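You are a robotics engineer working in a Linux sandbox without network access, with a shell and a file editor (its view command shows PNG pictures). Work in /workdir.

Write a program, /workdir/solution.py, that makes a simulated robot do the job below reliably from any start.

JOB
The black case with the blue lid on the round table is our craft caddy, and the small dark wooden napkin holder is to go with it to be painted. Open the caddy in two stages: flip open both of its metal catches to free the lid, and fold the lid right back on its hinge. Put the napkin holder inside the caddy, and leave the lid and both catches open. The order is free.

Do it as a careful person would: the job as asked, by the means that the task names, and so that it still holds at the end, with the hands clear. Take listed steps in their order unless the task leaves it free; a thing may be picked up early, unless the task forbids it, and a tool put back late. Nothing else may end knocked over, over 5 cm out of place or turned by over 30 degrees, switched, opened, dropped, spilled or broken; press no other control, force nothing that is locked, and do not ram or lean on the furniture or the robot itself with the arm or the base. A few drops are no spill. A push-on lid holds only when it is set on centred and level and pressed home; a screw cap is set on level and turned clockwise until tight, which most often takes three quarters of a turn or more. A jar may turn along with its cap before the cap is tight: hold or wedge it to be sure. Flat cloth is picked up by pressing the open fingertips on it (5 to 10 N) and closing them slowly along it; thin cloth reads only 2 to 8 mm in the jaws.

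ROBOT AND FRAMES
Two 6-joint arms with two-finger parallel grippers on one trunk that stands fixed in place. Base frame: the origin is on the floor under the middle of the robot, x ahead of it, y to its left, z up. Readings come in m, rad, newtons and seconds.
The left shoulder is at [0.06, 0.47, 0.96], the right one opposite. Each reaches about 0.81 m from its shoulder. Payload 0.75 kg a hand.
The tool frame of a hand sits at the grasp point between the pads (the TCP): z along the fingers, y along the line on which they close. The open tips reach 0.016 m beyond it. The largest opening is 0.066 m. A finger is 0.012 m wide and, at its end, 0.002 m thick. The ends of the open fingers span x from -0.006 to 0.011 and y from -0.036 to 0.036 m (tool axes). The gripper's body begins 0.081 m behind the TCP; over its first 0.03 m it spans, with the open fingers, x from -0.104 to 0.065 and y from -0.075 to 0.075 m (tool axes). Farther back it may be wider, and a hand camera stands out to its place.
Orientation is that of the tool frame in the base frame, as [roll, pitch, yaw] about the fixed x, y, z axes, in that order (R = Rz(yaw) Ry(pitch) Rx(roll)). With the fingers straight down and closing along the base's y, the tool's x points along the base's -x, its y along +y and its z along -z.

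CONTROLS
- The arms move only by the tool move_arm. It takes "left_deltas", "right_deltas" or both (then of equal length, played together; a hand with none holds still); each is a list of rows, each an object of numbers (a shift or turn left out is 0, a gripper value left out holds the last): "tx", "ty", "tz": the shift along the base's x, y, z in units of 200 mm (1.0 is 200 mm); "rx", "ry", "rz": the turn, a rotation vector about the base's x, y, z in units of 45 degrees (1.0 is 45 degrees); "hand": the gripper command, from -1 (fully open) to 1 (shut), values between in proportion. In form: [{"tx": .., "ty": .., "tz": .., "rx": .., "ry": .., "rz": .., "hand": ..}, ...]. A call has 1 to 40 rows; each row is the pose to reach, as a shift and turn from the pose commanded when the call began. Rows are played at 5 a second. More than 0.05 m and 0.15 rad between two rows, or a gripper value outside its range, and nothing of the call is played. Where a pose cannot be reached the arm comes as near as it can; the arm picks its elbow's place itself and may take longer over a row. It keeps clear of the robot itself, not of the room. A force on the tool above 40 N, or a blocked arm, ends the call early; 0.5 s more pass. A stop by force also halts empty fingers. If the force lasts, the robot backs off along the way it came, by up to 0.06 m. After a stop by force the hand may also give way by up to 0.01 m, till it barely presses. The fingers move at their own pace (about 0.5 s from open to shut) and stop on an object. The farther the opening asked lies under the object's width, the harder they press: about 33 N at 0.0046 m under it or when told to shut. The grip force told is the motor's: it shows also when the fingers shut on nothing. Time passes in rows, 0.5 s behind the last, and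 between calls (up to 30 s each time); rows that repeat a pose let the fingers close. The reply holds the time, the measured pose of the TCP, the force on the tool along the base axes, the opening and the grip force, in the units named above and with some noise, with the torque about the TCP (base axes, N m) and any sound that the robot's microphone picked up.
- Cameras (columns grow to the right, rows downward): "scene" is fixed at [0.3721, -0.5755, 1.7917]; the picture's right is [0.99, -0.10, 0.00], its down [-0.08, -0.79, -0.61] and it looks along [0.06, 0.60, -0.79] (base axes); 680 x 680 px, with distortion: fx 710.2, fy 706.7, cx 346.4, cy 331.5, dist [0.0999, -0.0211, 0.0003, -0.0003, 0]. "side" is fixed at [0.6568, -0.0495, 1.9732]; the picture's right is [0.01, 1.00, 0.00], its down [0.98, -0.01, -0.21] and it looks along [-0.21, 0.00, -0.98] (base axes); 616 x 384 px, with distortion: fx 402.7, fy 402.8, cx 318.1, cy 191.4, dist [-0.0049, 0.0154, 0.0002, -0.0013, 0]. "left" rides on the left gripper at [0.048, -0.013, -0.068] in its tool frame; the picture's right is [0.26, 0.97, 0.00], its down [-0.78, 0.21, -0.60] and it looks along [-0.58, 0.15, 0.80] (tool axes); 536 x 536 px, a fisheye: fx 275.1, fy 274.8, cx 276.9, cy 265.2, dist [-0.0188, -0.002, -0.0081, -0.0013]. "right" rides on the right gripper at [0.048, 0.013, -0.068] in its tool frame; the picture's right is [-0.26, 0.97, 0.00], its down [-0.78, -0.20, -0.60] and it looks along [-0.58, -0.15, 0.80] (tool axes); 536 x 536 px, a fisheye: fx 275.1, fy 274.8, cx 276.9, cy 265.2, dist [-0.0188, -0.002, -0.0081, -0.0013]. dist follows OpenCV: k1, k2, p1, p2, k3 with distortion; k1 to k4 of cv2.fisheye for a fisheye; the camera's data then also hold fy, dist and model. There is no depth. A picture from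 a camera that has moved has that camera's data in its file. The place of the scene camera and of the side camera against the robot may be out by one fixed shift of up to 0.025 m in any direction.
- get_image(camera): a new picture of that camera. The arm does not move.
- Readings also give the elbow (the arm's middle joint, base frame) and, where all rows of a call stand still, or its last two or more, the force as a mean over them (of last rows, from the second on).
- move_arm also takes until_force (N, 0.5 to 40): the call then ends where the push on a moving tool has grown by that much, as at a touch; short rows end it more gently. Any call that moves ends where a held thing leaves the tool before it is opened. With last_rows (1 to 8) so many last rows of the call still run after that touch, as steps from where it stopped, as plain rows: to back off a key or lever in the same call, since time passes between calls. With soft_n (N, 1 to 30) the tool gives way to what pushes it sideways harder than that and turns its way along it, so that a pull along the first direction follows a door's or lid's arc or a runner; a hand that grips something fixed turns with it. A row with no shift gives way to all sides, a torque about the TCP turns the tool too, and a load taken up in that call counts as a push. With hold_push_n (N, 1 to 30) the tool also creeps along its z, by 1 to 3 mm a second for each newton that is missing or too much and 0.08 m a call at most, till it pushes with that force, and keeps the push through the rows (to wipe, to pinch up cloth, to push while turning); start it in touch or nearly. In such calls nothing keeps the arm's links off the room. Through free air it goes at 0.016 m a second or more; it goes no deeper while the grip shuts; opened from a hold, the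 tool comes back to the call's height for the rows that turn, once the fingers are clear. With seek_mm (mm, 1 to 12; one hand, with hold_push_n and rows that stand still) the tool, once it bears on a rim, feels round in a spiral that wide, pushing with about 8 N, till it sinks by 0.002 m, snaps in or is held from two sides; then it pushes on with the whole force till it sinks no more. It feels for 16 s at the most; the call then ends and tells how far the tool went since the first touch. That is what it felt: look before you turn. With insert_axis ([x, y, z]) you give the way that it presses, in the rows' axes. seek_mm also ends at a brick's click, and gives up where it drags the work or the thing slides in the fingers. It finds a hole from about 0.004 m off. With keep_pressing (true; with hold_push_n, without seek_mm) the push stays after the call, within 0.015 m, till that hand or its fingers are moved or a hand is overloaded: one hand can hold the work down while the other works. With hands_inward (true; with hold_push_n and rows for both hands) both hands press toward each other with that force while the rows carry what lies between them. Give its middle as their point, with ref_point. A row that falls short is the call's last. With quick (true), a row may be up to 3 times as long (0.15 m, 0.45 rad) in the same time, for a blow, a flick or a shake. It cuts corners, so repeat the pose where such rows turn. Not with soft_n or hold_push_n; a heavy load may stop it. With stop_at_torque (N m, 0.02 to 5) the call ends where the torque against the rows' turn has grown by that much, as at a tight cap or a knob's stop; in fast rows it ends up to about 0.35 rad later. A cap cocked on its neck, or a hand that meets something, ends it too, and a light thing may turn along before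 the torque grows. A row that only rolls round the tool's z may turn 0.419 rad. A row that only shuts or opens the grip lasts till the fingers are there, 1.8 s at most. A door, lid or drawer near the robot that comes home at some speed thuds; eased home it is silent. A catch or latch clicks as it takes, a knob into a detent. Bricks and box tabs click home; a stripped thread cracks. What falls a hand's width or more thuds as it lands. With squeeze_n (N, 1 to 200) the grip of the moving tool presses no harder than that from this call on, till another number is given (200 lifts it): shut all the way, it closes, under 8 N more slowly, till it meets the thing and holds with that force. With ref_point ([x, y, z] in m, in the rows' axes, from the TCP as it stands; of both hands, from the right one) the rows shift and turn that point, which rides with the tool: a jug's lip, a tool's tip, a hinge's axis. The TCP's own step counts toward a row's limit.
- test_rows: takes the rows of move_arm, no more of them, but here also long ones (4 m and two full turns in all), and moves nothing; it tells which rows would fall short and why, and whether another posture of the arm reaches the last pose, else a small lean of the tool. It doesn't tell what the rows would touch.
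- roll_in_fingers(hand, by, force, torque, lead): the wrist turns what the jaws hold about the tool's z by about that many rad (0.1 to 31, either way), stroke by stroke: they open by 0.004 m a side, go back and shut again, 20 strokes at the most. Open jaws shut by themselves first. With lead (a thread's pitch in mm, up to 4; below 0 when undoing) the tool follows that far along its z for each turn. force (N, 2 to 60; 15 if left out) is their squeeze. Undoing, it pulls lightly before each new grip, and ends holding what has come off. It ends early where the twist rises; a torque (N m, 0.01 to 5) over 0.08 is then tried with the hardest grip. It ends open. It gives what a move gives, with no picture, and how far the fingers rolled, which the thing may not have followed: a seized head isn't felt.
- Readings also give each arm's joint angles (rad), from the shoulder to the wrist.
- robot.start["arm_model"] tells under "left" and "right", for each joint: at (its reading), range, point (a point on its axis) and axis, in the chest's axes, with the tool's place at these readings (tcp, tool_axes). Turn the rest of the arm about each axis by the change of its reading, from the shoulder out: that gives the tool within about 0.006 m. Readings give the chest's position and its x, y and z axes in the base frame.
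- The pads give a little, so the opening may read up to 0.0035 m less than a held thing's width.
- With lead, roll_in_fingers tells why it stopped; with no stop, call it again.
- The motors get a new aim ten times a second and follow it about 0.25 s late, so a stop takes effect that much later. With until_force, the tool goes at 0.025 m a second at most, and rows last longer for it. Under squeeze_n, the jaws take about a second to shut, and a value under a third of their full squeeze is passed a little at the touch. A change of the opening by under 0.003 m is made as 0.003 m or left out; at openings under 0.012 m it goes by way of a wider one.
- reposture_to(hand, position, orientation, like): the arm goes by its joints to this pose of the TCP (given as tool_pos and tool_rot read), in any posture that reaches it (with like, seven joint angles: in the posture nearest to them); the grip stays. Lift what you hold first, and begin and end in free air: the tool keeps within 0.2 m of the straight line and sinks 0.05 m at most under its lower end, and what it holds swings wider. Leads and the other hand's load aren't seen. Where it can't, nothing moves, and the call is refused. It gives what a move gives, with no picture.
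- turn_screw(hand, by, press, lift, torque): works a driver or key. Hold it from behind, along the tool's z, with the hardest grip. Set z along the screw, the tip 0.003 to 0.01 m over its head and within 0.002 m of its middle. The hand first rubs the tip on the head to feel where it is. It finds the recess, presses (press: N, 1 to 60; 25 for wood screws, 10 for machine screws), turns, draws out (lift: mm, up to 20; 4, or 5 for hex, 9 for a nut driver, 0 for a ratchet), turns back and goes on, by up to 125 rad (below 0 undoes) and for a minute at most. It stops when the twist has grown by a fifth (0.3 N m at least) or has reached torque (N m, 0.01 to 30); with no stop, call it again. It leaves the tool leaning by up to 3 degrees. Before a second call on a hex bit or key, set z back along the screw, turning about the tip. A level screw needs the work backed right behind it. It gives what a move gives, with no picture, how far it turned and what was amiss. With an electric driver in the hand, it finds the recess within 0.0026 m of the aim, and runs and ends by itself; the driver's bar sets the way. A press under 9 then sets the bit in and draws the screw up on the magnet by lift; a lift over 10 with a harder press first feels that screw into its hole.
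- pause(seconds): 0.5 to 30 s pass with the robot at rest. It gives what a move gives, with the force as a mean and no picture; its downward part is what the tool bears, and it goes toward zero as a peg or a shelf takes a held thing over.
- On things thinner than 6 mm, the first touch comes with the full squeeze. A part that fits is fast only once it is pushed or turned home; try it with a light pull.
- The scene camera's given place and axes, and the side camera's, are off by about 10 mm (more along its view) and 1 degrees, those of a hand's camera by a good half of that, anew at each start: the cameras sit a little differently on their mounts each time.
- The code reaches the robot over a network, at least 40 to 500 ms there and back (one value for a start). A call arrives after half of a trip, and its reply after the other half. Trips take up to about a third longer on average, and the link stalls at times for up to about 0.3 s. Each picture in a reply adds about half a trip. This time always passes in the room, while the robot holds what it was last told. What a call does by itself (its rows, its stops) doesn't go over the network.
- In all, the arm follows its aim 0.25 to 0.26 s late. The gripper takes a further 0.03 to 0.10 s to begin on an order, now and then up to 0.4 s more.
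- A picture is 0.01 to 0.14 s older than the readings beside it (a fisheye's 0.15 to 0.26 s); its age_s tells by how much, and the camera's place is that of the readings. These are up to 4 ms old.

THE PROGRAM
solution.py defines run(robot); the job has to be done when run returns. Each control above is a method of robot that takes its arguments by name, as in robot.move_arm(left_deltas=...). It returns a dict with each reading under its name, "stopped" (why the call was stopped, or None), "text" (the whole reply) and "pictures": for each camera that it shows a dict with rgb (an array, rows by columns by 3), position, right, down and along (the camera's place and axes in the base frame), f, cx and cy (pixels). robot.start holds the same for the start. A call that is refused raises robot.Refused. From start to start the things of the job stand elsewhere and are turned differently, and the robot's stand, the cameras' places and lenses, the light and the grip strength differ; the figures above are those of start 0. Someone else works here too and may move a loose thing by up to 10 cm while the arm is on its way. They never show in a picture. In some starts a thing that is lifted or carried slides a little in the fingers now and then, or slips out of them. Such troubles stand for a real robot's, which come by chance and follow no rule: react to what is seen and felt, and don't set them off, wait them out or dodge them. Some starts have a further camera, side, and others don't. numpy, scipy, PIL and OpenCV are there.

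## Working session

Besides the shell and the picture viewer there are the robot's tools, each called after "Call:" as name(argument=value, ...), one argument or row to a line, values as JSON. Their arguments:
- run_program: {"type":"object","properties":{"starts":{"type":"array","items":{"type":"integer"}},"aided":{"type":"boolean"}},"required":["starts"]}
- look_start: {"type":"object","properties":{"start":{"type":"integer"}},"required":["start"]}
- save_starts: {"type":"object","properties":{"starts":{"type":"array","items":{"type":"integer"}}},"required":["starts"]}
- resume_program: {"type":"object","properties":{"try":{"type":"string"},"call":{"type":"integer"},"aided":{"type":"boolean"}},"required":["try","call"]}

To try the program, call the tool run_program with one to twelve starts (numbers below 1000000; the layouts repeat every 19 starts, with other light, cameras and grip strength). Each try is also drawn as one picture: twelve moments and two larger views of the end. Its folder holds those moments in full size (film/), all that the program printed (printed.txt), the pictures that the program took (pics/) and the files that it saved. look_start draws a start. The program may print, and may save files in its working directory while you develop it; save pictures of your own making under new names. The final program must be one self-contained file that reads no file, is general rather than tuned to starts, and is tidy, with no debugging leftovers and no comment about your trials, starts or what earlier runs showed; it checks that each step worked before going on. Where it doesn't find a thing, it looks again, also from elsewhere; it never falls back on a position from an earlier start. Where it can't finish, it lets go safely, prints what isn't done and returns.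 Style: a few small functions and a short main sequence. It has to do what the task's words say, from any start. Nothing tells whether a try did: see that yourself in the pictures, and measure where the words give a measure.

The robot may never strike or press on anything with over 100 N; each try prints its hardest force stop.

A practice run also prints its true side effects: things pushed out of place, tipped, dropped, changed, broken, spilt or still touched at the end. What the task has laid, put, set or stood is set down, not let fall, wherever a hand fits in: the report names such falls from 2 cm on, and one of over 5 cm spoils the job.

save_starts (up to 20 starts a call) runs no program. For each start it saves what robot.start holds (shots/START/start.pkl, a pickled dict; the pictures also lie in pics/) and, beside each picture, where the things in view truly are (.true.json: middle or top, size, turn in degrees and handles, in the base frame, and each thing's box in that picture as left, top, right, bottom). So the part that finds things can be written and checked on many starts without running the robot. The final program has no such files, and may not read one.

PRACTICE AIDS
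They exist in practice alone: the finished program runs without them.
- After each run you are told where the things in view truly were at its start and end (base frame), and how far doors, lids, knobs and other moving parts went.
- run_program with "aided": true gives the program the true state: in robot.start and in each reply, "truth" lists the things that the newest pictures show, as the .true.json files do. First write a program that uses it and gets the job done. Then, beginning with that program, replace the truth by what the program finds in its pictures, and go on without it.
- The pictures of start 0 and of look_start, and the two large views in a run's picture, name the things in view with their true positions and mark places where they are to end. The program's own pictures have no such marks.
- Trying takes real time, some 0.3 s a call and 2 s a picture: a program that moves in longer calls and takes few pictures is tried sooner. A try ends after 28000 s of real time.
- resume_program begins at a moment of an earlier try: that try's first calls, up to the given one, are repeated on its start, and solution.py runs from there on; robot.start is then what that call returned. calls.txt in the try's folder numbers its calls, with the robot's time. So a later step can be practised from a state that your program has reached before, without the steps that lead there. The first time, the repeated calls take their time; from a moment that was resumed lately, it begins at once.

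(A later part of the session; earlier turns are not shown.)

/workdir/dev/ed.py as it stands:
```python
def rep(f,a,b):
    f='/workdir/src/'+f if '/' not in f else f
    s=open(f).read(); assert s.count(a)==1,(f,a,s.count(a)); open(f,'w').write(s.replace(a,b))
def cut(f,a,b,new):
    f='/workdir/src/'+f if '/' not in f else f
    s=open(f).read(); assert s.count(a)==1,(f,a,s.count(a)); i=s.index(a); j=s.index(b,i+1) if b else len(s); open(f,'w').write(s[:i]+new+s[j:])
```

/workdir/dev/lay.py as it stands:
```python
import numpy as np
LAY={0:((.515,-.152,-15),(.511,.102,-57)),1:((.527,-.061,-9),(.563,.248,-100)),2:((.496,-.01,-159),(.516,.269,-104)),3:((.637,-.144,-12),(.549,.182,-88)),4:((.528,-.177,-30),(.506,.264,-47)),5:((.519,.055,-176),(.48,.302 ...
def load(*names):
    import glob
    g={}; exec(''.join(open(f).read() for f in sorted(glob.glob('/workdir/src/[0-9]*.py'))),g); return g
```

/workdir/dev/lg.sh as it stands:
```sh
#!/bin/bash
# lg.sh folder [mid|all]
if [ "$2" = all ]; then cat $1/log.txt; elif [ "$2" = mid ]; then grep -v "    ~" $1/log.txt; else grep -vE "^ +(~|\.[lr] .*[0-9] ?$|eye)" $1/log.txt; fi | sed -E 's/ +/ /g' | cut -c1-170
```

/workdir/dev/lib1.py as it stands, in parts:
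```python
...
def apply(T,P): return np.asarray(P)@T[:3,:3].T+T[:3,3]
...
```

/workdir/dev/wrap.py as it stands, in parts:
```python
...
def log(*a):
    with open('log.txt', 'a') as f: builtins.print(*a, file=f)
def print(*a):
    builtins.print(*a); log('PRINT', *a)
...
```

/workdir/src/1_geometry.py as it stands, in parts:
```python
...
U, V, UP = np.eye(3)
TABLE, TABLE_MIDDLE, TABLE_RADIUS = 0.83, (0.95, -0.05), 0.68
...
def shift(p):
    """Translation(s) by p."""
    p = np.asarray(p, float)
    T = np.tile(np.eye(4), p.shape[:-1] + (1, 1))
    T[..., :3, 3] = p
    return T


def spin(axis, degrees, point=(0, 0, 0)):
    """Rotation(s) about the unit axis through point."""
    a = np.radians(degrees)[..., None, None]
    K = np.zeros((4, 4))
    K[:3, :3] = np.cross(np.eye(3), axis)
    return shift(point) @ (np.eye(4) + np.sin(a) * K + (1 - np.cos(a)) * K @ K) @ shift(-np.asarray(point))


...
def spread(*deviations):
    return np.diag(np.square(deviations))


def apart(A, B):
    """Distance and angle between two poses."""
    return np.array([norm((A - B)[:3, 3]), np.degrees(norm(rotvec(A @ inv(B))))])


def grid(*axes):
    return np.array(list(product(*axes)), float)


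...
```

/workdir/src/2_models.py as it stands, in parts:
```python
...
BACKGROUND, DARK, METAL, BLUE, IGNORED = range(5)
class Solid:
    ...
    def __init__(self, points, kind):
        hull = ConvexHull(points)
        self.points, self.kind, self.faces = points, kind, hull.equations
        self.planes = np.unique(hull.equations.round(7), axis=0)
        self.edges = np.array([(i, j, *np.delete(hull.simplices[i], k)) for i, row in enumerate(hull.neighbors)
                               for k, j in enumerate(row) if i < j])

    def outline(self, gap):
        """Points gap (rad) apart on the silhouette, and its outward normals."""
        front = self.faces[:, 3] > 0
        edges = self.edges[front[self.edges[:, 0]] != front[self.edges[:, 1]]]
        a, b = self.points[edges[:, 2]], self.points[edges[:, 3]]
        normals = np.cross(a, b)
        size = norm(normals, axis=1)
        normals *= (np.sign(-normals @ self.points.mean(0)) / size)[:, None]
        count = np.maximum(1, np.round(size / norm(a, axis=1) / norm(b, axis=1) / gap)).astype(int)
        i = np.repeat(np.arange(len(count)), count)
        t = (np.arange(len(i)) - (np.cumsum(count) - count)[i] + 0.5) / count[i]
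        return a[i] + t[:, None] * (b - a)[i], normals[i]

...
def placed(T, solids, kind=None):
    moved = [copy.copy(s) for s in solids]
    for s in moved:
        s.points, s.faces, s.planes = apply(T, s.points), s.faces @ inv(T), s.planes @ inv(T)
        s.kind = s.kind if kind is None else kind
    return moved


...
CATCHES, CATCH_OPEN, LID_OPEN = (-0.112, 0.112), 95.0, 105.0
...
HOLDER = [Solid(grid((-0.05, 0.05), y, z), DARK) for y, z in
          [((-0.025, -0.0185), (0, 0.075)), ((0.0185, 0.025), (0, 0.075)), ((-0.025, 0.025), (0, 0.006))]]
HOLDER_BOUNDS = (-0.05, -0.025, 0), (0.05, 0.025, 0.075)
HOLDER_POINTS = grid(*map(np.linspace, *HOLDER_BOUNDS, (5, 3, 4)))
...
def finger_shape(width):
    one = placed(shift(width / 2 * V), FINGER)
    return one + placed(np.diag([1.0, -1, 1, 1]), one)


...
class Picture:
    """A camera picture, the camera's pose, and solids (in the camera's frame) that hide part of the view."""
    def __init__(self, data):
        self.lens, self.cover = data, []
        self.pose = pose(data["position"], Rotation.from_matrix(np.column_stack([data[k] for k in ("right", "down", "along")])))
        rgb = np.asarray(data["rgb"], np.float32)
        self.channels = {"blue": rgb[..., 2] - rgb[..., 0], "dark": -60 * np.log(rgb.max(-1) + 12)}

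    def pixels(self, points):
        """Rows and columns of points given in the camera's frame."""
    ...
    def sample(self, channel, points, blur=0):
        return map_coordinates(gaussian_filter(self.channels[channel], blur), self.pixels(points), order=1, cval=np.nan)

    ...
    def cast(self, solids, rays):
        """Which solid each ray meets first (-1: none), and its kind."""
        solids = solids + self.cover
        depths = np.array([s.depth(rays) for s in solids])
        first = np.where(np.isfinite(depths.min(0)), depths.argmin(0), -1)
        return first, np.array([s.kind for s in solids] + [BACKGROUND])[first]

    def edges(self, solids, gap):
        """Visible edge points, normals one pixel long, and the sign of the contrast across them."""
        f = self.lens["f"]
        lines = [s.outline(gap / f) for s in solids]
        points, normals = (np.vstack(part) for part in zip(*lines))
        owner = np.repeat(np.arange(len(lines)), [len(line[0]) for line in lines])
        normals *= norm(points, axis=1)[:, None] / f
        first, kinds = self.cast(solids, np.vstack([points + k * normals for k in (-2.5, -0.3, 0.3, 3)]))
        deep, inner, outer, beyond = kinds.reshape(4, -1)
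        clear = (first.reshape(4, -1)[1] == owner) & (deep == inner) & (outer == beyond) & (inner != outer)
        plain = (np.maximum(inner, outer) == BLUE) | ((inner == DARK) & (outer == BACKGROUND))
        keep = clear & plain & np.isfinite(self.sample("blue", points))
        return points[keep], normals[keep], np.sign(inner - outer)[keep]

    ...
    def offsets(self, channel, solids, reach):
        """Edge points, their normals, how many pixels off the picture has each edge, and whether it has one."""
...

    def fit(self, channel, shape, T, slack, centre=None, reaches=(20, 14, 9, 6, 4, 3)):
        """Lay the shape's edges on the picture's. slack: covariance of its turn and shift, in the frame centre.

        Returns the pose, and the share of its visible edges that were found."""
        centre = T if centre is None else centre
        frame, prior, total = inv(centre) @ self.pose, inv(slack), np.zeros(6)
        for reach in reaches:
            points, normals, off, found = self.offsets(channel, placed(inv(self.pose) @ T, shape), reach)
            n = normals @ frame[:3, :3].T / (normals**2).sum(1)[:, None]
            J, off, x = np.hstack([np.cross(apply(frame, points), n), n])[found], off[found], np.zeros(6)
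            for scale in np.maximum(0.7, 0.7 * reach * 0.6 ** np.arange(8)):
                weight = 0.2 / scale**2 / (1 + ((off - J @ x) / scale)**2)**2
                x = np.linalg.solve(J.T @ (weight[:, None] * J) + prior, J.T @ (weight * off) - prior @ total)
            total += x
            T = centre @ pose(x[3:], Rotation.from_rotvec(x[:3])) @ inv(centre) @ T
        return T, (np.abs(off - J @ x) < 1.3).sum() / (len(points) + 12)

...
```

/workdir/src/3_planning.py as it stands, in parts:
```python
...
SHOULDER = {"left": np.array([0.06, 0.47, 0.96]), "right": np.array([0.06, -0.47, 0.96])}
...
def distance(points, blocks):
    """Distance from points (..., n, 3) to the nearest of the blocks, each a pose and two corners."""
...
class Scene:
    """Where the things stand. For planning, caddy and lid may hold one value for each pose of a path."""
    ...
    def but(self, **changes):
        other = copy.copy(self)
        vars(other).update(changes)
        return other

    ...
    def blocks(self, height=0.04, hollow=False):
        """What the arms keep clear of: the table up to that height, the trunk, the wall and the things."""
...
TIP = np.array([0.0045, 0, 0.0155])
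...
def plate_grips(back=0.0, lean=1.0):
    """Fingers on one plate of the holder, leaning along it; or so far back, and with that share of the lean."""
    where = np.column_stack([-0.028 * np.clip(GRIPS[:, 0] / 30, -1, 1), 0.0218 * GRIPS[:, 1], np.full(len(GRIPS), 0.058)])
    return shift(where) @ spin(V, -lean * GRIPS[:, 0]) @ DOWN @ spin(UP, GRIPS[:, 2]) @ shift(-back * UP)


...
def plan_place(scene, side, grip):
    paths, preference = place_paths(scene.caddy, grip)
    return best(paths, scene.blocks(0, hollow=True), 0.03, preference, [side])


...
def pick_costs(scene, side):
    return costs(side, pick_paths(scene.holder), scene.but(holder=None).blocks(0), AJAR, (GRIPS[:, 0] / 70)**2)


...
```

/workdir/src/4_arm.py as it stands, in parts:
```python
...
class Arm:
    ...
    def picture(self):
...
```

```bash
cd /workdir; dev/lg.sh runs/027_start36 mid | grep -v "pick " | sed -n '/plan the lid/,$p' | grep -vE "^ \.[lr] .* w(6[56]|50|49)|holder m" | sed -E 's/ nap\[.*//' | cut -c1-130 | head -50; for s in 44 45 53 56 57 60 61; do echo "-- $s"; dev/lg.sh runs/027_start$s | sed -n '/ lid 105/,$p' | grep -E "register|nearby|held|pressed" | sed -E 's/TRUE.*nap/nap/' | head -9; done
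```

```text
 plan the lid right cost 2.7 z [-0.64 -0.16 -0.75] d0.577
 register r #89 m0.79 new[ 1 1 -2][ 0.1 -0.1 -0. ] z[-0.4 -0.1 0.2 -0.2 0.8 -0.3]
== swing_by_handle #89
 pressed 4 above 3.2 tip[ 29 -1 186] F[-19 -19 -3];
 .r #94 n3 tip[ 28 0 184] F[-21 -23 -1] w22.3 d0.577 
 .r #95 n18 tip[ 29 157 248] F[ 0 2 10] w22.1 d0.463 
 > heard: click
 .r #96 n3 tip[ 28 157 249] F[-1 -2 1] w45.1 d0.463 
 .r #97 n10 tip[ 54 233 213] F[14 2 -5] w45.1 d0.436 
 .r #98 n5 tip[ 80 294 220] F[18 0 -4] w45.1 d0.426 
 lid 0.0 TRUE 95 95 -0 too[0.564, -0.017, 0.891]-167.0/0
 track m0.90 (0.563,-0.022,-167) away 43 TRUE 95 95 -0 too[0.564, -0.017, 0.891]-167.0/0
PRINT Setback: the lid isn't right back.
== open_lid #101 1
 lid 0.0 TRUE 95 95 -0 too[0.564, -0.017, 0.891]-167.0/0
 track m0.90 (0.563,-0.022,-167) away 43 TRUE 95 95 -0 too[0.564, -0.017, 0.891]-167.0/0
== slide_caddy #104
 plan the caddy's handle right cost 2.8 z [-0.64 -0.21 -0.74] d0.570
 register r #107 m0.83 new[1 0 0][-0. 0. 0.2] z[-0.4 -0.1 0.2 -0.2 0.8 -0.4]
 pressed 4 above 5.1 tip[ 33 -4 188] F[-17 -16 0];
 .r #110 n3 tip[ 31 -2 185] F[-10 -10 0] w22.3 d0.551 
 .r #111 n4 tip[ 18 -15 184] F[-19 -24 -8] w22.3 d0.571 
 track m0.84 (0.572,-0.010,-168) away 28 TRUE 95 95 -0 too[0.573, -0.006, 0.891]-168.0/0
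 plan the lid right cost 2.6 z [-0.64 -0.16 -0.75] d0.575
 register r #118 m0.79 new[0 0 0][ 0.1 -0.1 -0.1] z[-0.5 -0.1 0.3 -0.2 0.7 -0.3]
== swing_by_handle #118
 pressed 4 above 3.6 tip[ 29 -3 187] F[-18 -18 -1];
 .r #122 n3 tip[ 27 0 183] F[-1 -1 7] w22.3 d0.575 
 .r #123 n18 tip[ 29 156 247] F[ 0 -1 10] w22.3 d0.453 
 .r #124 n3 tip[ 29 157 248] F[-1 0 1] w45.1 d0.453 
 .r #125 n10 tip[ 61 226 213] F[17 3 -4] w45.1 d0.421 
 .r #126 n5 tip[ 96 280 220] F[18 1 -5] w45.1 d0.402 
 lid 75.0 TRUE 95 95 70 too[0.574, -0.023, 0.891]-167.0/0
 track m0.50 (0.573,-0.028,-166) away 43 TRUE 95 95 70 too[0.574, -0.023, 0.891]-167.0/0
PRINT Setback: the lid isn't right back.
== open_lid #129 2
 lid 75.0 TRUE 95 95 70 too[0.574, -0.023, 0.891]-167.0/0
 track m0.48 (0.573,-0.028,-166) away 43 TRUE 95 95 70 too[0.574, -0.023, 0.891]-167.0/0
 plan the lid right cost 1.9 z [-0.87 0.35 -0.35] d0.544
PRINT Setback: the hand doesn't see the caddy where it should be.
== open_lid #137 3
 lid 75.0 TRUE 95 95 70 too[0.574, -0.023, 0.891]-167.0/0
 track m0.52 (0.573,-0.028,-166) away 43 TRUE 95 95 70 too[0.574, -0.023, 0.891]-167.0/0
 plan the lid right cost 1.9 z [-0.87 0.35 -0.35] d0.545
PRINT Setback: the hand doesn't see the caddy where it should be.
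== open_lid #145 4
 lid 75.0 TRUE 95 95 70 too[0.574, -0.023, 0.891]-167.0/0
 track m0.53 (0.573,-0.028,-166) away 43 TRUE 95 95 70 too[0.574, -0.023, 0.891]-167.0/0
 plan the lid right cost 1.9 z [-0.87 0.35 -0.35] d0.545
PRINT Setback: the hand doesn't see the caddy where it should be.
-- 44
 register r #110 m0.75 new[ 2 -2 -1][ 0.1 -0.2 -0.4] z[-0.4 0.3 0. -3.3 0.9 -0.8]
 register l #114 m0.69 new[11 -9 2][ 2.9 -1.9 -1. ] z[ 0.5 0.5 -0.4 1.1 -0.9 2.5]
 nearby #118 m0.92 [16.6 1.6 4.2] [-1.6 -1.7 -1. ] nap[0.544, 0.286, 0.867]60.0/0
 held left 126 [358.3 -77.9 924.6] nap[0.341, -0.065, 0.926]-93.0/3
 nearby #129 m0.61 [ -9.2 -11.5 2. ] [-0.4 0.9 -2.3] nap[0.343, -0.067, 0.929]-92.0/2
 held right 141 [ 667.5 -249.8 1021.5] nap[0.674, -0.236, 1.019]155.0/5
 pressed 5 above 4.8 tip[33 18 63] F[7 6 8];
-- 45
 register r #101 m0.84 new[-3 -1 0][-0.3 -0. 0.3] z[-0.1 -0.5 0.9 -0.5 -3.4 0.6]
 register l #104 m0.85 new[ 4 -8 2][-0.3 0.6 0.6] z[-0. 0.4 -0.5 -0.5 0.4 -0.2]
 nearby #108 m0.92 [-3.4 2.1 -0.6] [0.7 0.1 1.3] nap[0.569, 0.132, 0.867]-155.0/0
 held left 115 [ 359.8 -159.1 922.6] nap[0.357, -0.152, 0.924]91.0/0
 nearby #118 m0.87 [ 0.2 7.2 -3.4] [0.4 0.3 0.8] nap[0.358, -0.154, 0.927]91.0/0
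 held right 128 [ 630.3 -331.7 1018.2] nap[0.623, -0.326, 1.018]9.0/0
 pressed 5 above 0.5 tip[23 -2 47] F[3 2 9];
-- 53
 register r #73 m0.75 new[-2 -1 -2][-0. -0. 0.2] z[ 0.2 0.4 -0.3 -0. 1.2 -0.9]
 register l #76 m0.72 new[-8 4 -7][ 0.6 -0.1 -1.3] z[0.1 0. 0.6 0.3 1.2 0.5]
 nearby #79 m0.92 [10.5 3.4 -6.8] [ 1.7 -0.4 -0.7] nap[0.423, 0.143, 0.867]110.0/0
 held left 85 [359.4 -80.8 924. ] nap[0.366, -0.092, 0.93]91.0/1
 nearby #88 m0.60 [-0.2 -2.4 -8.6] [ 1.1 -0. 2.5] nap[0.367, -0.092, 0.93]91.0/1
 held right 98 [ 660.4 -192.2 1026.7] nap[0.66, -0.204, 1.024]65.0/1
 pressed 5 above 1.6 tip[-3 35 60] F[-2 -2 7];
-- 56
 register r #103 m0.75 new[-1 -1 0][-0.2 0. 0. ] z[ 0. -0.2 0.6 0.6 -0.2 -1.1]
 register l #106 m0.50 new[-8 -1 -7][ 0.7 0.2 -0. ] z[-0.5 0.1 0.6 0.7 -0.2 -0.4]
 nearby #110 m0.90 [-4.4 4.4 -3.8] [-0.4 0.9 0.4] nap[0.475, 0.3, 0.867]103.0/0
 held left 116 [ 419.9 -83.8 1037.2] nap[0.425, -0.072, 1.024]89.0/18
 nearby #120 m0.35 [28. 2.9 -6. ] [-0.6 -0.5 6.8] nap[0.424, -0.069, 1.023]90.0/18
 held right 130 [ 574.5 -102.5 1022.8] nap[0.591, -0.103, 1.004]13.0/14
 pressed 5 above 26.5 tip[16 17 74] F[ 6 4 26];
 held right 142 [ 575.8 -99.1 1024.7] nap[0.587, -0.1, 1.002]14.0/5
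 pressed 5 above 23.3 tip[18 15 71] F[ 1 1 20];
-- 57
 register r #75 m0.85 new[4 2 1][ 0.2 -0.3 -0.1] z[-0.5 0. -0.1 0.7 -3.1 -0.3]
 register l #79 m0.41 new[-13 -37 -9][ 2.1 -0.6 -1.8] z[-1.6 1.6 -1.1 0.4 -0.3 1.4]
 nearby #87 m0.91 [ 2.5 -0.9 -13.9] [ 2.5 -1.9 0.2] nap[0.511, 0.102, 0.867]-57.0/0
 held left 94 [ 360.2 -160.5 1034.6] nap[0.366, -0.147, 1.065]-59.0/5
 nearby #97 m0.14 [-23.2 -4.7 -3.2] [-0.2 -0.1 -6. ] nap[0.366, -0.146, 1.066]-59.0/5
 held right 107 [ 533. -142.4 1020.2] nap[0.522, -0.139, 1.05]179.0/4
 pressed 5 above -24.7 tip[-25 17 23] F[1 3 4];
-- 60
 register r #93 m0.80 new[8 2 3][ 0.3 -0.1 -0.2] z[-0.7 0.3 -0.6 0.9 -1.1 2.2]
 register l #97 m0.65 new[ 2 -17 9][ 1.7 -1.6 -1.8] z[-0.2 0.2 -0.7 1.1 -1.3 1.9]
 nearby #104 m0.91 [-0.3 2.1 9.6] [-1.7 1.6 -0.6] nap[0.549, 0.182, 0.867]-88.0/0
 held left 111 [361.4 -80.7 931.9] nap[0.343, -0.054, 0.89]-91.0/35
 nearby #115 m0.23 [ 8.5 13.6 -13.6] [ 0. 0. -4.4] nap[0.342, -0.054, 0.889]-91.0/35
 held left 125 [358.8 -80.4 929.4] nap[0.342, -0.054, 0.889]-91.0/34
 nearby #128 m0.22 [ 6.8 13.6 -13. ] [ 0.2 -0.1 -4.9] nap[0.342, -0.054, 0.889]-90.0/34
 held left 138 [359.9 -79.6 929.3] nap[0.343, -0.054, 0.889]-90.0/33
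 nearby #141 m0.25 [ 12.3 6.2 -20. ] [ -0.8 -0.3 -10.1] nap[0.344, -0.055, 0.889]-91.0/34
-- 61
 register r #76 m0.81 new[ 1 -2 -1][ 0.1 -0. 0.2] z[ 0. 0.3 -0.2 2.8 1.5 2.4]
 register l #80 m0.87 new[-5 17 -1][-0.3 1.2 0.5] z[ 0.2 -0.9 1. -1.2 0.4 -0. ]
 nearby #85 m0.92 [ 6.8 -0.7 -5.5] [ 0.3 -1.4 -1. ] nap[0.506, 0.264, 0.867]-47.0/0
 held left 91 [ 358.6 -80.7 1036.2] nap[0.37, -0.098, 1.043]-62.0/2
 nearby #94 m0.60 [ 36.1 -13.6 -13.1] [-1.1 -2.2 -2.7] nap[0.371, -0.098, 1.045]-61.0/2
 held right 104 [ 597.7 -192.7 1016.6] nap[0.596, -0.203, 1.024]164.0/1
 pressed 5 above -7.8 tip[54 17 43] F[-12 -11 7];
```

```bash
cd /workdir/dev; cat > h1.py <<'EOF'
from lay import *; globals().update(load()); import pickle,glob,sys
np.set_printoptions(precision=1,suppress=True,linewidth=200)
ims=[]
for f in sorted(glob.glob('/workdir/runs/027*/held*.pkl'))[:16]:
    lens,eye,ld,w,tool,tr=pickle.load(open(f,'rb'))
    p=Picture(lens); p.pose=tool@inv(eye); p.cover=placed(eye,finger_shape(w),IGNORED)
    im=np.ascontiguousarray((255*(np.asarray(lens['rgb'])/255.)**0.6).astype(np.uint8)[...,::-1])
    X,N,off,ok=p.offsets('dark',placed(eye@ld,HOLDER),3)
    for y,x in zip(*p.pixels(X)): cv2.circle(im,(int(x),int(y)),1,(0,255,0),-1)
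    cv2.putText(im,f.split('start')[1][:10]+f" tilt{tr['tilt']}",(5,20),0,0.7,(0,255,255),2)
    ims.append(cv2.resize(im,(380,380),interpolation=cv2.INTER_AREA))
cv2.imwrite('/tmp/m.png',np.vstack([np.hstack(ims[i:i+4]) for i in range(0,12,4)]))
EOF
./py h1.py
cat > r2.py <<'EOF'
from lay import *; globals().update(load()); import sys
from multiprocessing import Pool
P=lambda t:shift([t[0],t[1],TABLE])@spin(UP,float(t[2]))
def one(k):
    t=Scene(); t.caddy=P(LAY[k][0]); t.holder=P(LAY[k][1]); t.catches=dict.fromkeys(CATCHES,95.); t.lid=105.
    pk=pick_costs(t,'left'); pr=pick_costs(t,'right'); t.holder=None
    pl={s:np.array([plan_place(t,s,g).cost for g in plate_grips()]) for s in SHOULDER}
    spots=grid(np.arange(0.33,0.6,0.03),np.arange(-0.24,0.31,0.03),[TABLE],range(0,180,20))
    st=shift(spots[:,:3])@spin(UP,spots[:,3]); pts=apply(st,HOLDER_POINTS)
    B=t.blocks(0)
    edge=TABLE_RADIUS-norm(pts[...,:2]-TABLE_MIDDLE,axis=-1).max(1)
    ok=(distance(pts,t.blocks(-1)).min(1)>0.02)&(edge>0.03)
    best_=(np.inf,)
    n=0
    for T,sp,e in zip(st[ok],spots[ok],edge[ok]):
        r=(pick_costs(t.but(holder=T),'right')+pl['right']).min()
        if r==np.inf: continue
        l=min((pick_costs(t.but(holder=T@spin(UP,a)),'left')+pk).min() for a in (0.,180.))
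        n+=l<np.inf
        if l+r<best_[0]: best_=(l+r,l,r,sp[[0,1,3]].round(2),round(e,3))
    return f"{k} directL {(pk+pl['left']).min():.1f} directR {(pr+pl['right']).min():.1f} relay n{n} "+' '.join(f'{x:.1f}' if isinstance(x,float) and x>0.2 else str(x) for x in best_)
print('\n'.join(Pool(2).map(one,LAY,1)))
EOF
time ./py r2.py
```

```text
0 directL inf directR inf relay n1 6.3 1.2 5.1 [ 0.39  0.15 40.  ] 0.038
1 directL 5.8 directR inf relay n0 inf
2 directL 4.9 directR inf relay n0 inf
3 directL inf directR inf relay n103 2.4 0.5 1.9 [3.6e-01 6.0e-02 1.0e+02] 0.038
4 directL inf directR inf relay n23 0.8 0.050688332330662854 0.7 [ 0.36  0.06 60.  ] 0.038
5 directL 2.2 directR inf relay n0 inf
6 directL inf directR inf relay n71 5.5 0.4 5.1 [ 0.42  0.09 80.  ] 0.101
7 directL inf directR inf relay n227 1.9 1.8 0.11948141884358462 [ 3.6e-01 -3.0e-02  8.0e+01] 0.056
8 directL inf directR inf relay n157 2.6 0.9 1.7 [ 0.39  0.06 20.  ] 0.054
9 directL inf directR inf relay n128 0.3 0.09183673469387754 0.18367346938775508 [3.6e-01 3.0e-02 8.0e+01] 0.056
10 directL inf directR inf relay n0 inf
11 directL inf directR inf relay n7 2.5 0.3 2.2 [ 0.39  0.06 20.  ] 0.054
12 directL 3.3 directR inf relay n0 inf
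13 directL 0.7 directR inf relay n0 inf
14 directL inf directR inf relay n0 inf
15 directL inf directR inf relay n112 4.2 0.4 3.8 [ 0.42  0.06 20.  ] 0.083
16 directL inf directR inf relay n2 4.0 0.09183673469387754 3.9 [ 0.39  0.12 40.  ] 0.046
17 directL inf directR inf relay n0 inf
18 directL inf directR inf relay n44 1.1 0.14980344970788084 1.0 [3.6e-01 3.0e-02 6.0e+01] 0.041
real	0m21.948s
user	0m40.974s
sys	0m1.340s
```

View /tmp/m.png

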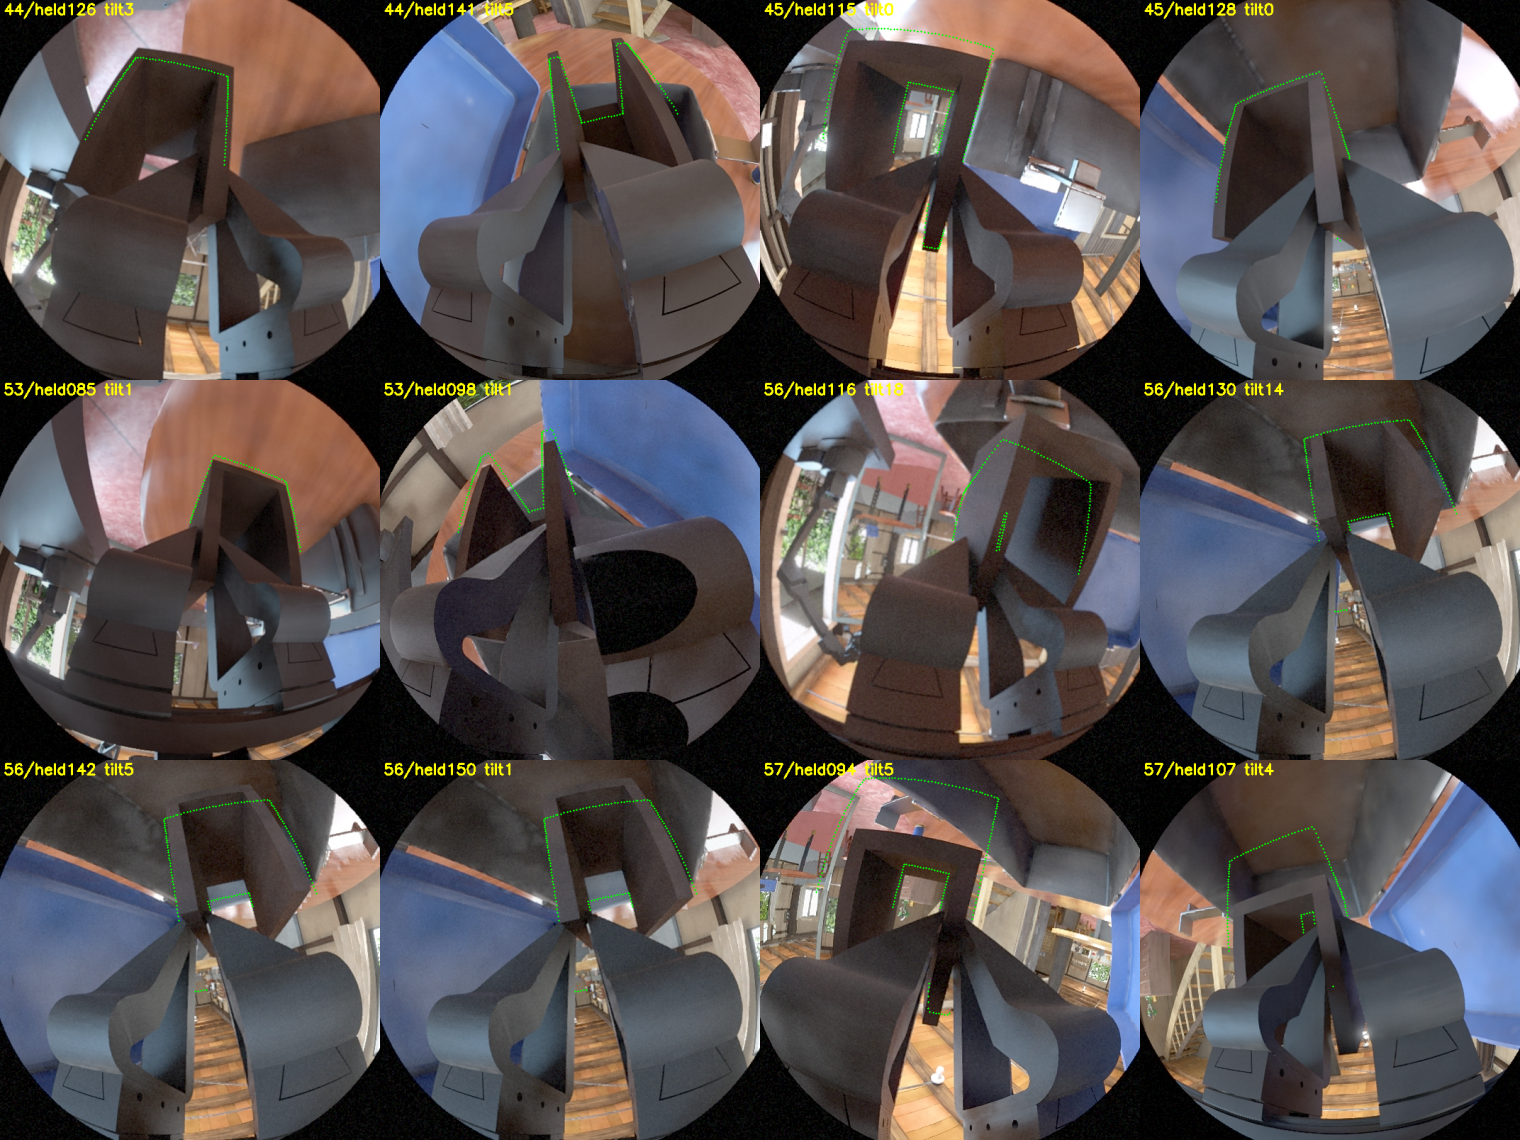

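```bash
cd /workdir; dev/lg.sh runs/027_start60 all | sed -n '/== pick_holder/,/missed/p' | cut -c1-120 | grep -v "~err"; ls runs/027_start60/pics | sed -n '30,60p' | grep png | tr '\n' ' '; python - <<'EOF'
import pickle,cv2,numpy as np,glob
ims=[]
for f in sorted(glob.glob('/workdir/runs/027_start60/held*.pkl')):
    lens,*_,tr=pickle.load(open(f,'rb')); print(f[-7:-4],tr['centre'],tr['tilt'],end='; ')
    ims.append((255*(np.asarray(lens['rgb'])/255.)**0.6).astype(np.uint8)[...,::-1])
ov=cv2.imread('/workdir/runs/027_start60/ov115_near.jpg')
cv2.imwrite('/tmp/m.png',np.hstack([ims[0],ims[-1],(255*(ov/255.)**0.6).astype(np.uint8)]))
EOF
```

```text
== pick_holder #102
 pick 10.2 left [-60. 1. 180.]
 ~route l legs 1 gap min 54 ends 67 54
 .l #103 n31 tip[-174 377 124] F[-20 3 -4] w66.1 d0.521 
 nearby #104 m0.91 [-0.3 2.1 9.6] [-1.7 1.6 -0.6] TRUE 95 95 105 too[0.615, -0.161, 0.891]-12.0/0 nap[0.549, 0.182, 0.86
 .l #105 n6 tip[-177 370 80] F[ 4 -2 5] w39.9 d0.473 
 .l #106 n5 tip[-163 325 56] F[-16 4 4] w39.9 d0.479 
 .l #107 n3 tip[-161 325 56] F[-5 2 3] w6.3 d0.479 
 .l #108 n2 tip[-165 325 64] F[ 8 -2 -9] w6.3 d0.479 
== hand_over #108
 ~route l legs 5 gap min 21 ends 21 41
 .l #110 n52 tip[-301 30 111] F[-8 13 4] w6.3 d0.442 
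 held left 111 [361.4 -80.7 931.9] TRUE 95 95 105 too[0.615, -0.161, 0.891]-12.0/0 nap[0.343, -0.054, 0.89]-91.0/35
 .l #112 n2 tip[-301 30 110] F[ 1 -2 7] w6.3 d0.442 
 .l #113 n2 tip[-302 30 109] F[ 3 -4 8] w6.3 d0.442 
 ~route r legs 1 gap min 37 ends 314 37
 .r #114 n19 tip[-278 -59 162] F[ 1 -1 7] w65.8 d0.369 
 nearby #115 m0.23 [ 8.5 13.6 -13.6] [ 0. 0. -4.4] TRUE 95 95 105 too[0.615, -0.161, 0.891]-12.0/0 nap[0.342, -0.054, 0.
 .r #116 n2 tip[-284 -43 142] F[ 0 -2 6] w39.9 d0.367 
 .r #117 n5 tip[-293 -6 104] F[-10 -10 2] w39.9 d0.373 
 .r #118 n3 tip[-293 -5 104] F[-9 -9 2] w0.0 d0.373 
 .r #119 n3 tip[-294 -5 105] F[ -8 -10 1] w39.9 d0.373 
 .r #120 n3 tip[-289 -42 142] F[11 11 -3] w39.9 d0.367 
PRINT Setback: the fingers missed the napkin holder.
037_scene.png 038_right.png 041_scene.png 042_right.png 051_scene.png 052_right.png 053_scene.png 056_scene.png 057_right.png 065_scene.png 066_right.png 069_scene.png 070_right.png 079_scene.png 080_right.png 081_scene.png 111 [0.343, -0.054, 0.89] 35; 125 [0.342, -0.054, 0.889] 34; 138 [0.343, -0.054, 0.889] 33; 151 [0.344, -0.055, 0.889] 33; 164 [0.344, -0.054, 0.888] 31; 177 [0.345, -0.056, 0.888] 31; 187 [0.255, 0.5, 1.236] 52; 
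```

View /tmp/m.png

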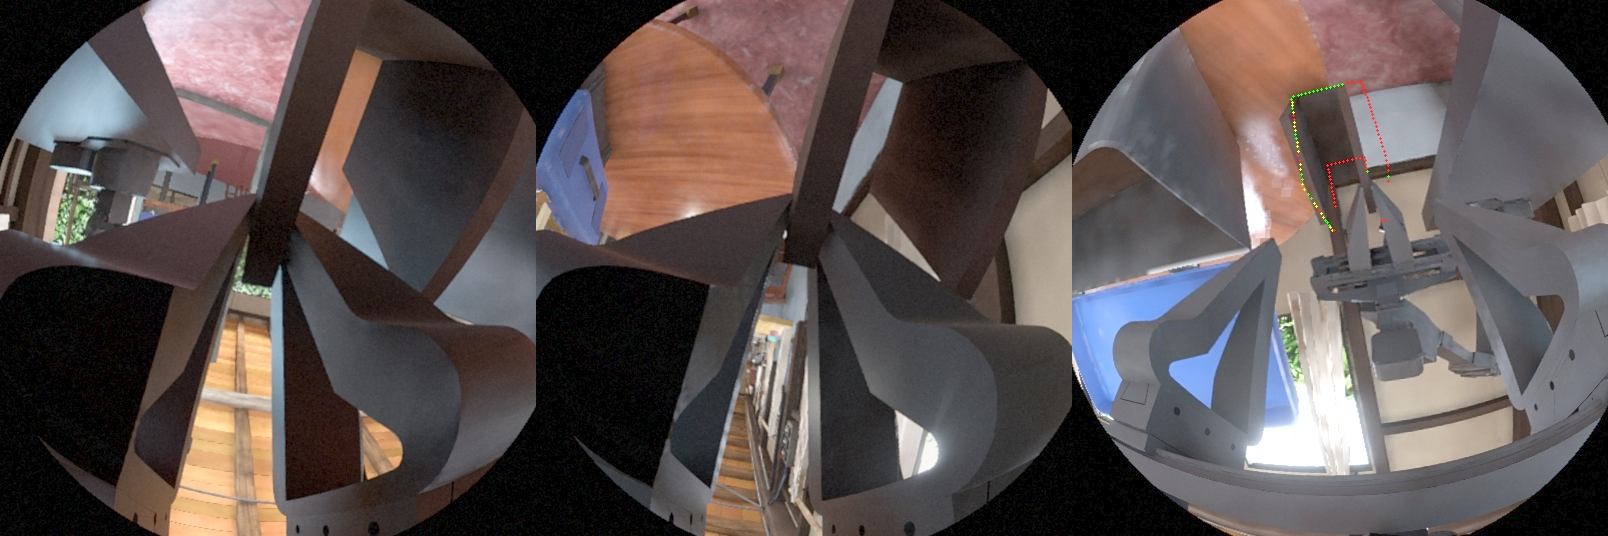

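```bash
cd /workdir/dev; cat > /tmp/e.py <<'EOF'
from ed import *
rep('2_models.py','''for k, j in enumerate(row) if i < j])''','''for k, j in enumerate(row) if i < j and norm(self.faces[i] - self.faces[j]) > 1e-6])''')
rep('2_models.py','''    def outline(self, gap):
        """Points gap (rad) apart on the silhouette, and its outward normals."""
        front = self.faces[:, 3] > 0
        edges = self.edges[front[self.edges[:, 0]] != front[self.edges[:, 1]]]
''','''    def outline(self, gap, creases):
        """Points gap (rad) apart on the silhouette, and on the creases within it if wanted; and their outward normals."""
        one, other = (self.faces[self.edges[:, :2], 3] > 0).T
        edges = self.edges[one | other if creases else one ^ other]
''')
rep('2_models.py','((-0.025, 0.025), (0, 0.006))','((-0.0185, 0.0185), (0, 0.006))')
rep('2_models.py','''        self.channels = {"blue": rgb[..., 2] - rgb[..., 0], "dark": -60 * np.log(rgb.max(-1) + 12)}
''','''        self.channels = {"blue": rgb[..., 2] - rgb[..., 0], "dark": -60 * np.log(rgb.max(-1) + 12),
                         "tint": gaussian_filter(np.log(rgb + 12) @ [90, 0, 90j], 1)}
''')
cut('2_models.py','    def edges(self','    def fit(self','''    def edges(self, channel, solids, gap):
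        """Visible edge points, normals one pixel long, and a function that turns steps across them into contrast.

        For the tint, any step on any edge counts; else only steps of the right sign, on outlines."""
        f = self.lens["f"]
        lines = [s.outline(gap / f, channel == "tint") for s in solids]
        points, normals = (np.vstack(part) for part in zip(*lines))
        owner = np.repeat(np.arange(len(lines)), [len(line[0]) for line in lines])
        normals *= norm(points, axis=1)[:, None] / f
        first, kinds = self.cast(solids, np.vstack([points + k * normals for k in (-2.5, -0.3, 0.3, 3)]))
        deep, inner, outer, beyond = kinds.reshape(4, -1)
        keep = (first.reshape(4, -1)[1] == owner) & (deep == inner) & (outer == beyond) & np.isfinite(self.sample("blue", points))
        if channel == "tint":
            keep &= np.maximum(inner, outer) < IGNORED
            return points[keep], normals[keep], np.abs
        keep &= (inner != outer) & (np.maximum(inner, outer) == BLUE) | (inner == DARK) & (outer == BACKGROUND)
        return points[keep], normals[keep], partial(np.multiply, np.sign(inner - outer)[keep])

    def search(self, channel, shape, T, moves, width):
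        """T after that one of the moves which lays the shape's edges on the most contrast."""
        to_camera = inv(self.pose)
        points, normals, contrast = self.edges(channel, placed(to_camera @ T, shape), 10)
        inner, outer = (self.sample(channel, apply(to_camera @ moves @ self.pose, points + k * normals), width / 2)
                        for k in (-width, width))
        return moves[np.nan_to_num(np.clip(contrast(inner - outer), -40, 40)).sum(1).argmax()] @ T

    def offsets(self, channel, solids, reach):
        """Edge points, their normals, how many pixels off the picture has each edge, and whether it has one."""
        points, normals, contrast = self.edges(channel, solids, 4)
        across = self.sample(channel, points + np.multiply.outer(np.arange(-reach - 3, reach + 4), normals))
        step = np.nan_to_num(contrast(sliding_window_view(across, 7, 0) @ [0.2, 0.4, 0.4, 0, -0.4, -0.4, -0.2])).T
        peak = (np.minimum(step, 60 + 0.2 * step) * (1 - 0.5 * np.linspace(-1, 1, 2 * reach + 1)**2)).argmax(1)
        j = np.clip(peak, 1, 2 * reach - 1)
        a, b, c = (step[np.arange(len(j)), j + k] for k in (-1, 0, 1))
        return points, normals, j - reach + np.clip((a - c) / (2 * np.minimum(a + c - 2 * b, -1e-6)), -1, 1), (b > 14) & (peak == j)

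''')
EOF
./py /tmp/e.py; cat > h2.py <<'EOF'
from lay import *; globals().update(load()); import pickle,glob,sys,time
np.set_printoptions(precision=0,suppress=True,linewidth=200)
def draw(p,shape,T,txt):
    im=np.ascontiguousarray((255*(np.asarray(p.lens['rgb'])/255.)**0.6).astype(np.uint8)[...,::-1])
    X,N,off,ok=p.offsets('tint',placed(inv(p.pose)@T,shape),3)
    for y,x,o,g in zip(*p.pixels(X),off,ok): cv2.circle(im,(round(x),round(y)),1,(0,255,0) if g and abs(o)<1.3 else (0,255,255) if g else (0,0,255),-1)
    cv2.putText(im,txt,(5,520),0,0.7,(0,255,255),2)
    return cv2.resize(im,(380,380),interpolation=cv2.INTER_AREA)
def sheet(ims):
    ims+=[ims[0]*0]*(-len(ims)%4); cv2.imwrite('/tmp/m.png',np.vstack([np.hstack(ims[i:i+4]) for i in range(0,len(ims),4)]))
def find_in_hand(picture,tool,T):
    steps=np.arange(-0.027,0.028,0.003)
    moves=tool@shift(grid(steps,[0],steps))@inv(tool)
    fits=[]
    for a in range(-56,57,8):
        guess=tool@spin(V,float(a),TIP)@inv(tool)@T
        guess=picture.search('tint',HOLDER,guess,moves,5)
        fits.append(picture.fit('tint',HOLDER,guess,spread(0.015,0.2,0.015,0.01,0.001,0.01),tool,reaches=(10,7,5,3)))
    return sorted(fits,key=lambda f:-f[1])
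if __name__=='__main__':
  ims=[]
  fs=sorted(glob.glob('/workdir/runs/027*/held*.pkl'))
  for f in [fs[i] for i in (0,1,2,3,4,5,6,7,10,11,12,18)]:
    lens,eye,ld,w,tool,tr=pickle.load(open(f,'rb'))
    p=Picture(lens); p.pose=tool@inv(eye); p.cover=placed(eye,finger_shape(w),IGNORED)
    t0=time.time(); fits=find_in_hand(p,tool,tool@ld); T,m=fits[0]
    other=next(m2 for T2,m2 in fits if (apart(T,T2)>(0.01,8)).any())
    name=f.split('start')[1][:10]
    print(name,f"m{m:.2f}/{other:.2f} tilt {np.degrees(np.arccos(T[2,2])):.0f} true {tr['tilt']}",'tip',1000*apply(inv(T)@tool,TIP),'nom',1000*apply(inv(ld),TIP),'err',1000*(apply(T,0.0375*UP)-tr['centre']),f'{time.time()-t0:.1f}s')
    ims.append(draw(p,HOLDER,T,name))
  sheet(ims)
EOF
./py h2.py
```

```text
44/held126 m0.54/0.33 tilt 3 true 3 tip [-19.  21.  44.] nom [-24.  22.  42.] err [18. -8. -4.] 0.5s
44/held141 m0.77/0.34 tilt 6 true 5 tip [ 22. -21.  59.] nom [ 12. -22.  54.] err [  4. -18.  -1.] 0.5s
45/held115 m0.61/0.46 tilt 1 true 0 tip [-16.  22.  46.] nom [-14.  22.  50.] err [  3. -10.   3.] 0.6s
45/held128 m0.51/0.36 tilt 1 true 0 tip [ 23. -21.  35.] nom [ 24. -22.  42.] err [ 6. -5.  7.] 0.6s
53/held085 m0.70/0.52 tilt 1 true 1 tip [26. 22. 40.] nom [24. 22. 42.] err [-7. 10. -4.] 0.5s
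53/held098 m0.78/0.32 tilt 0 true 1 tip [ -3. -22.  57.] nom [-12. -22.  54.] err [-4.  4. -1.] 0.5s
56/held116 m0.63/0.21 tilt 18 true 18 tip [12. 22. 62.] nom [17. 22. 46.] err [-5.  1. -5.] 0.6s
56/held130 m0.57/0.35 tilt 15 true 14 tip [-24. -22.  70.] nom [-20. -22.  44.] err [-6.  3. -0.] 0.6s
57/held094 m0.59/0.45 tilt 7 true 5 tip [ 33. -22.  31.] nom [ 17. -22.  46.] err [  3. -28. -19.] 0.6s
57/held107 m0.52/0.48 tilt 27 true 4 tip [-24.  21.  26.] nom [-20.  22.  44.] err [ 17.  -3. -24.] 0.6s
60/held111 m0.39/0.33 tilt 42 true 35 tip [24. 22. 52.] nom [17. 22. 46.] err [ 18. -18.  24.] 0.6s
60/held187 m0.33/0.32 tilt 61 true 52 tip [23. 22. 54.] nom [17. 22. 46.] err [21. -8. 17.] 0.6s
```

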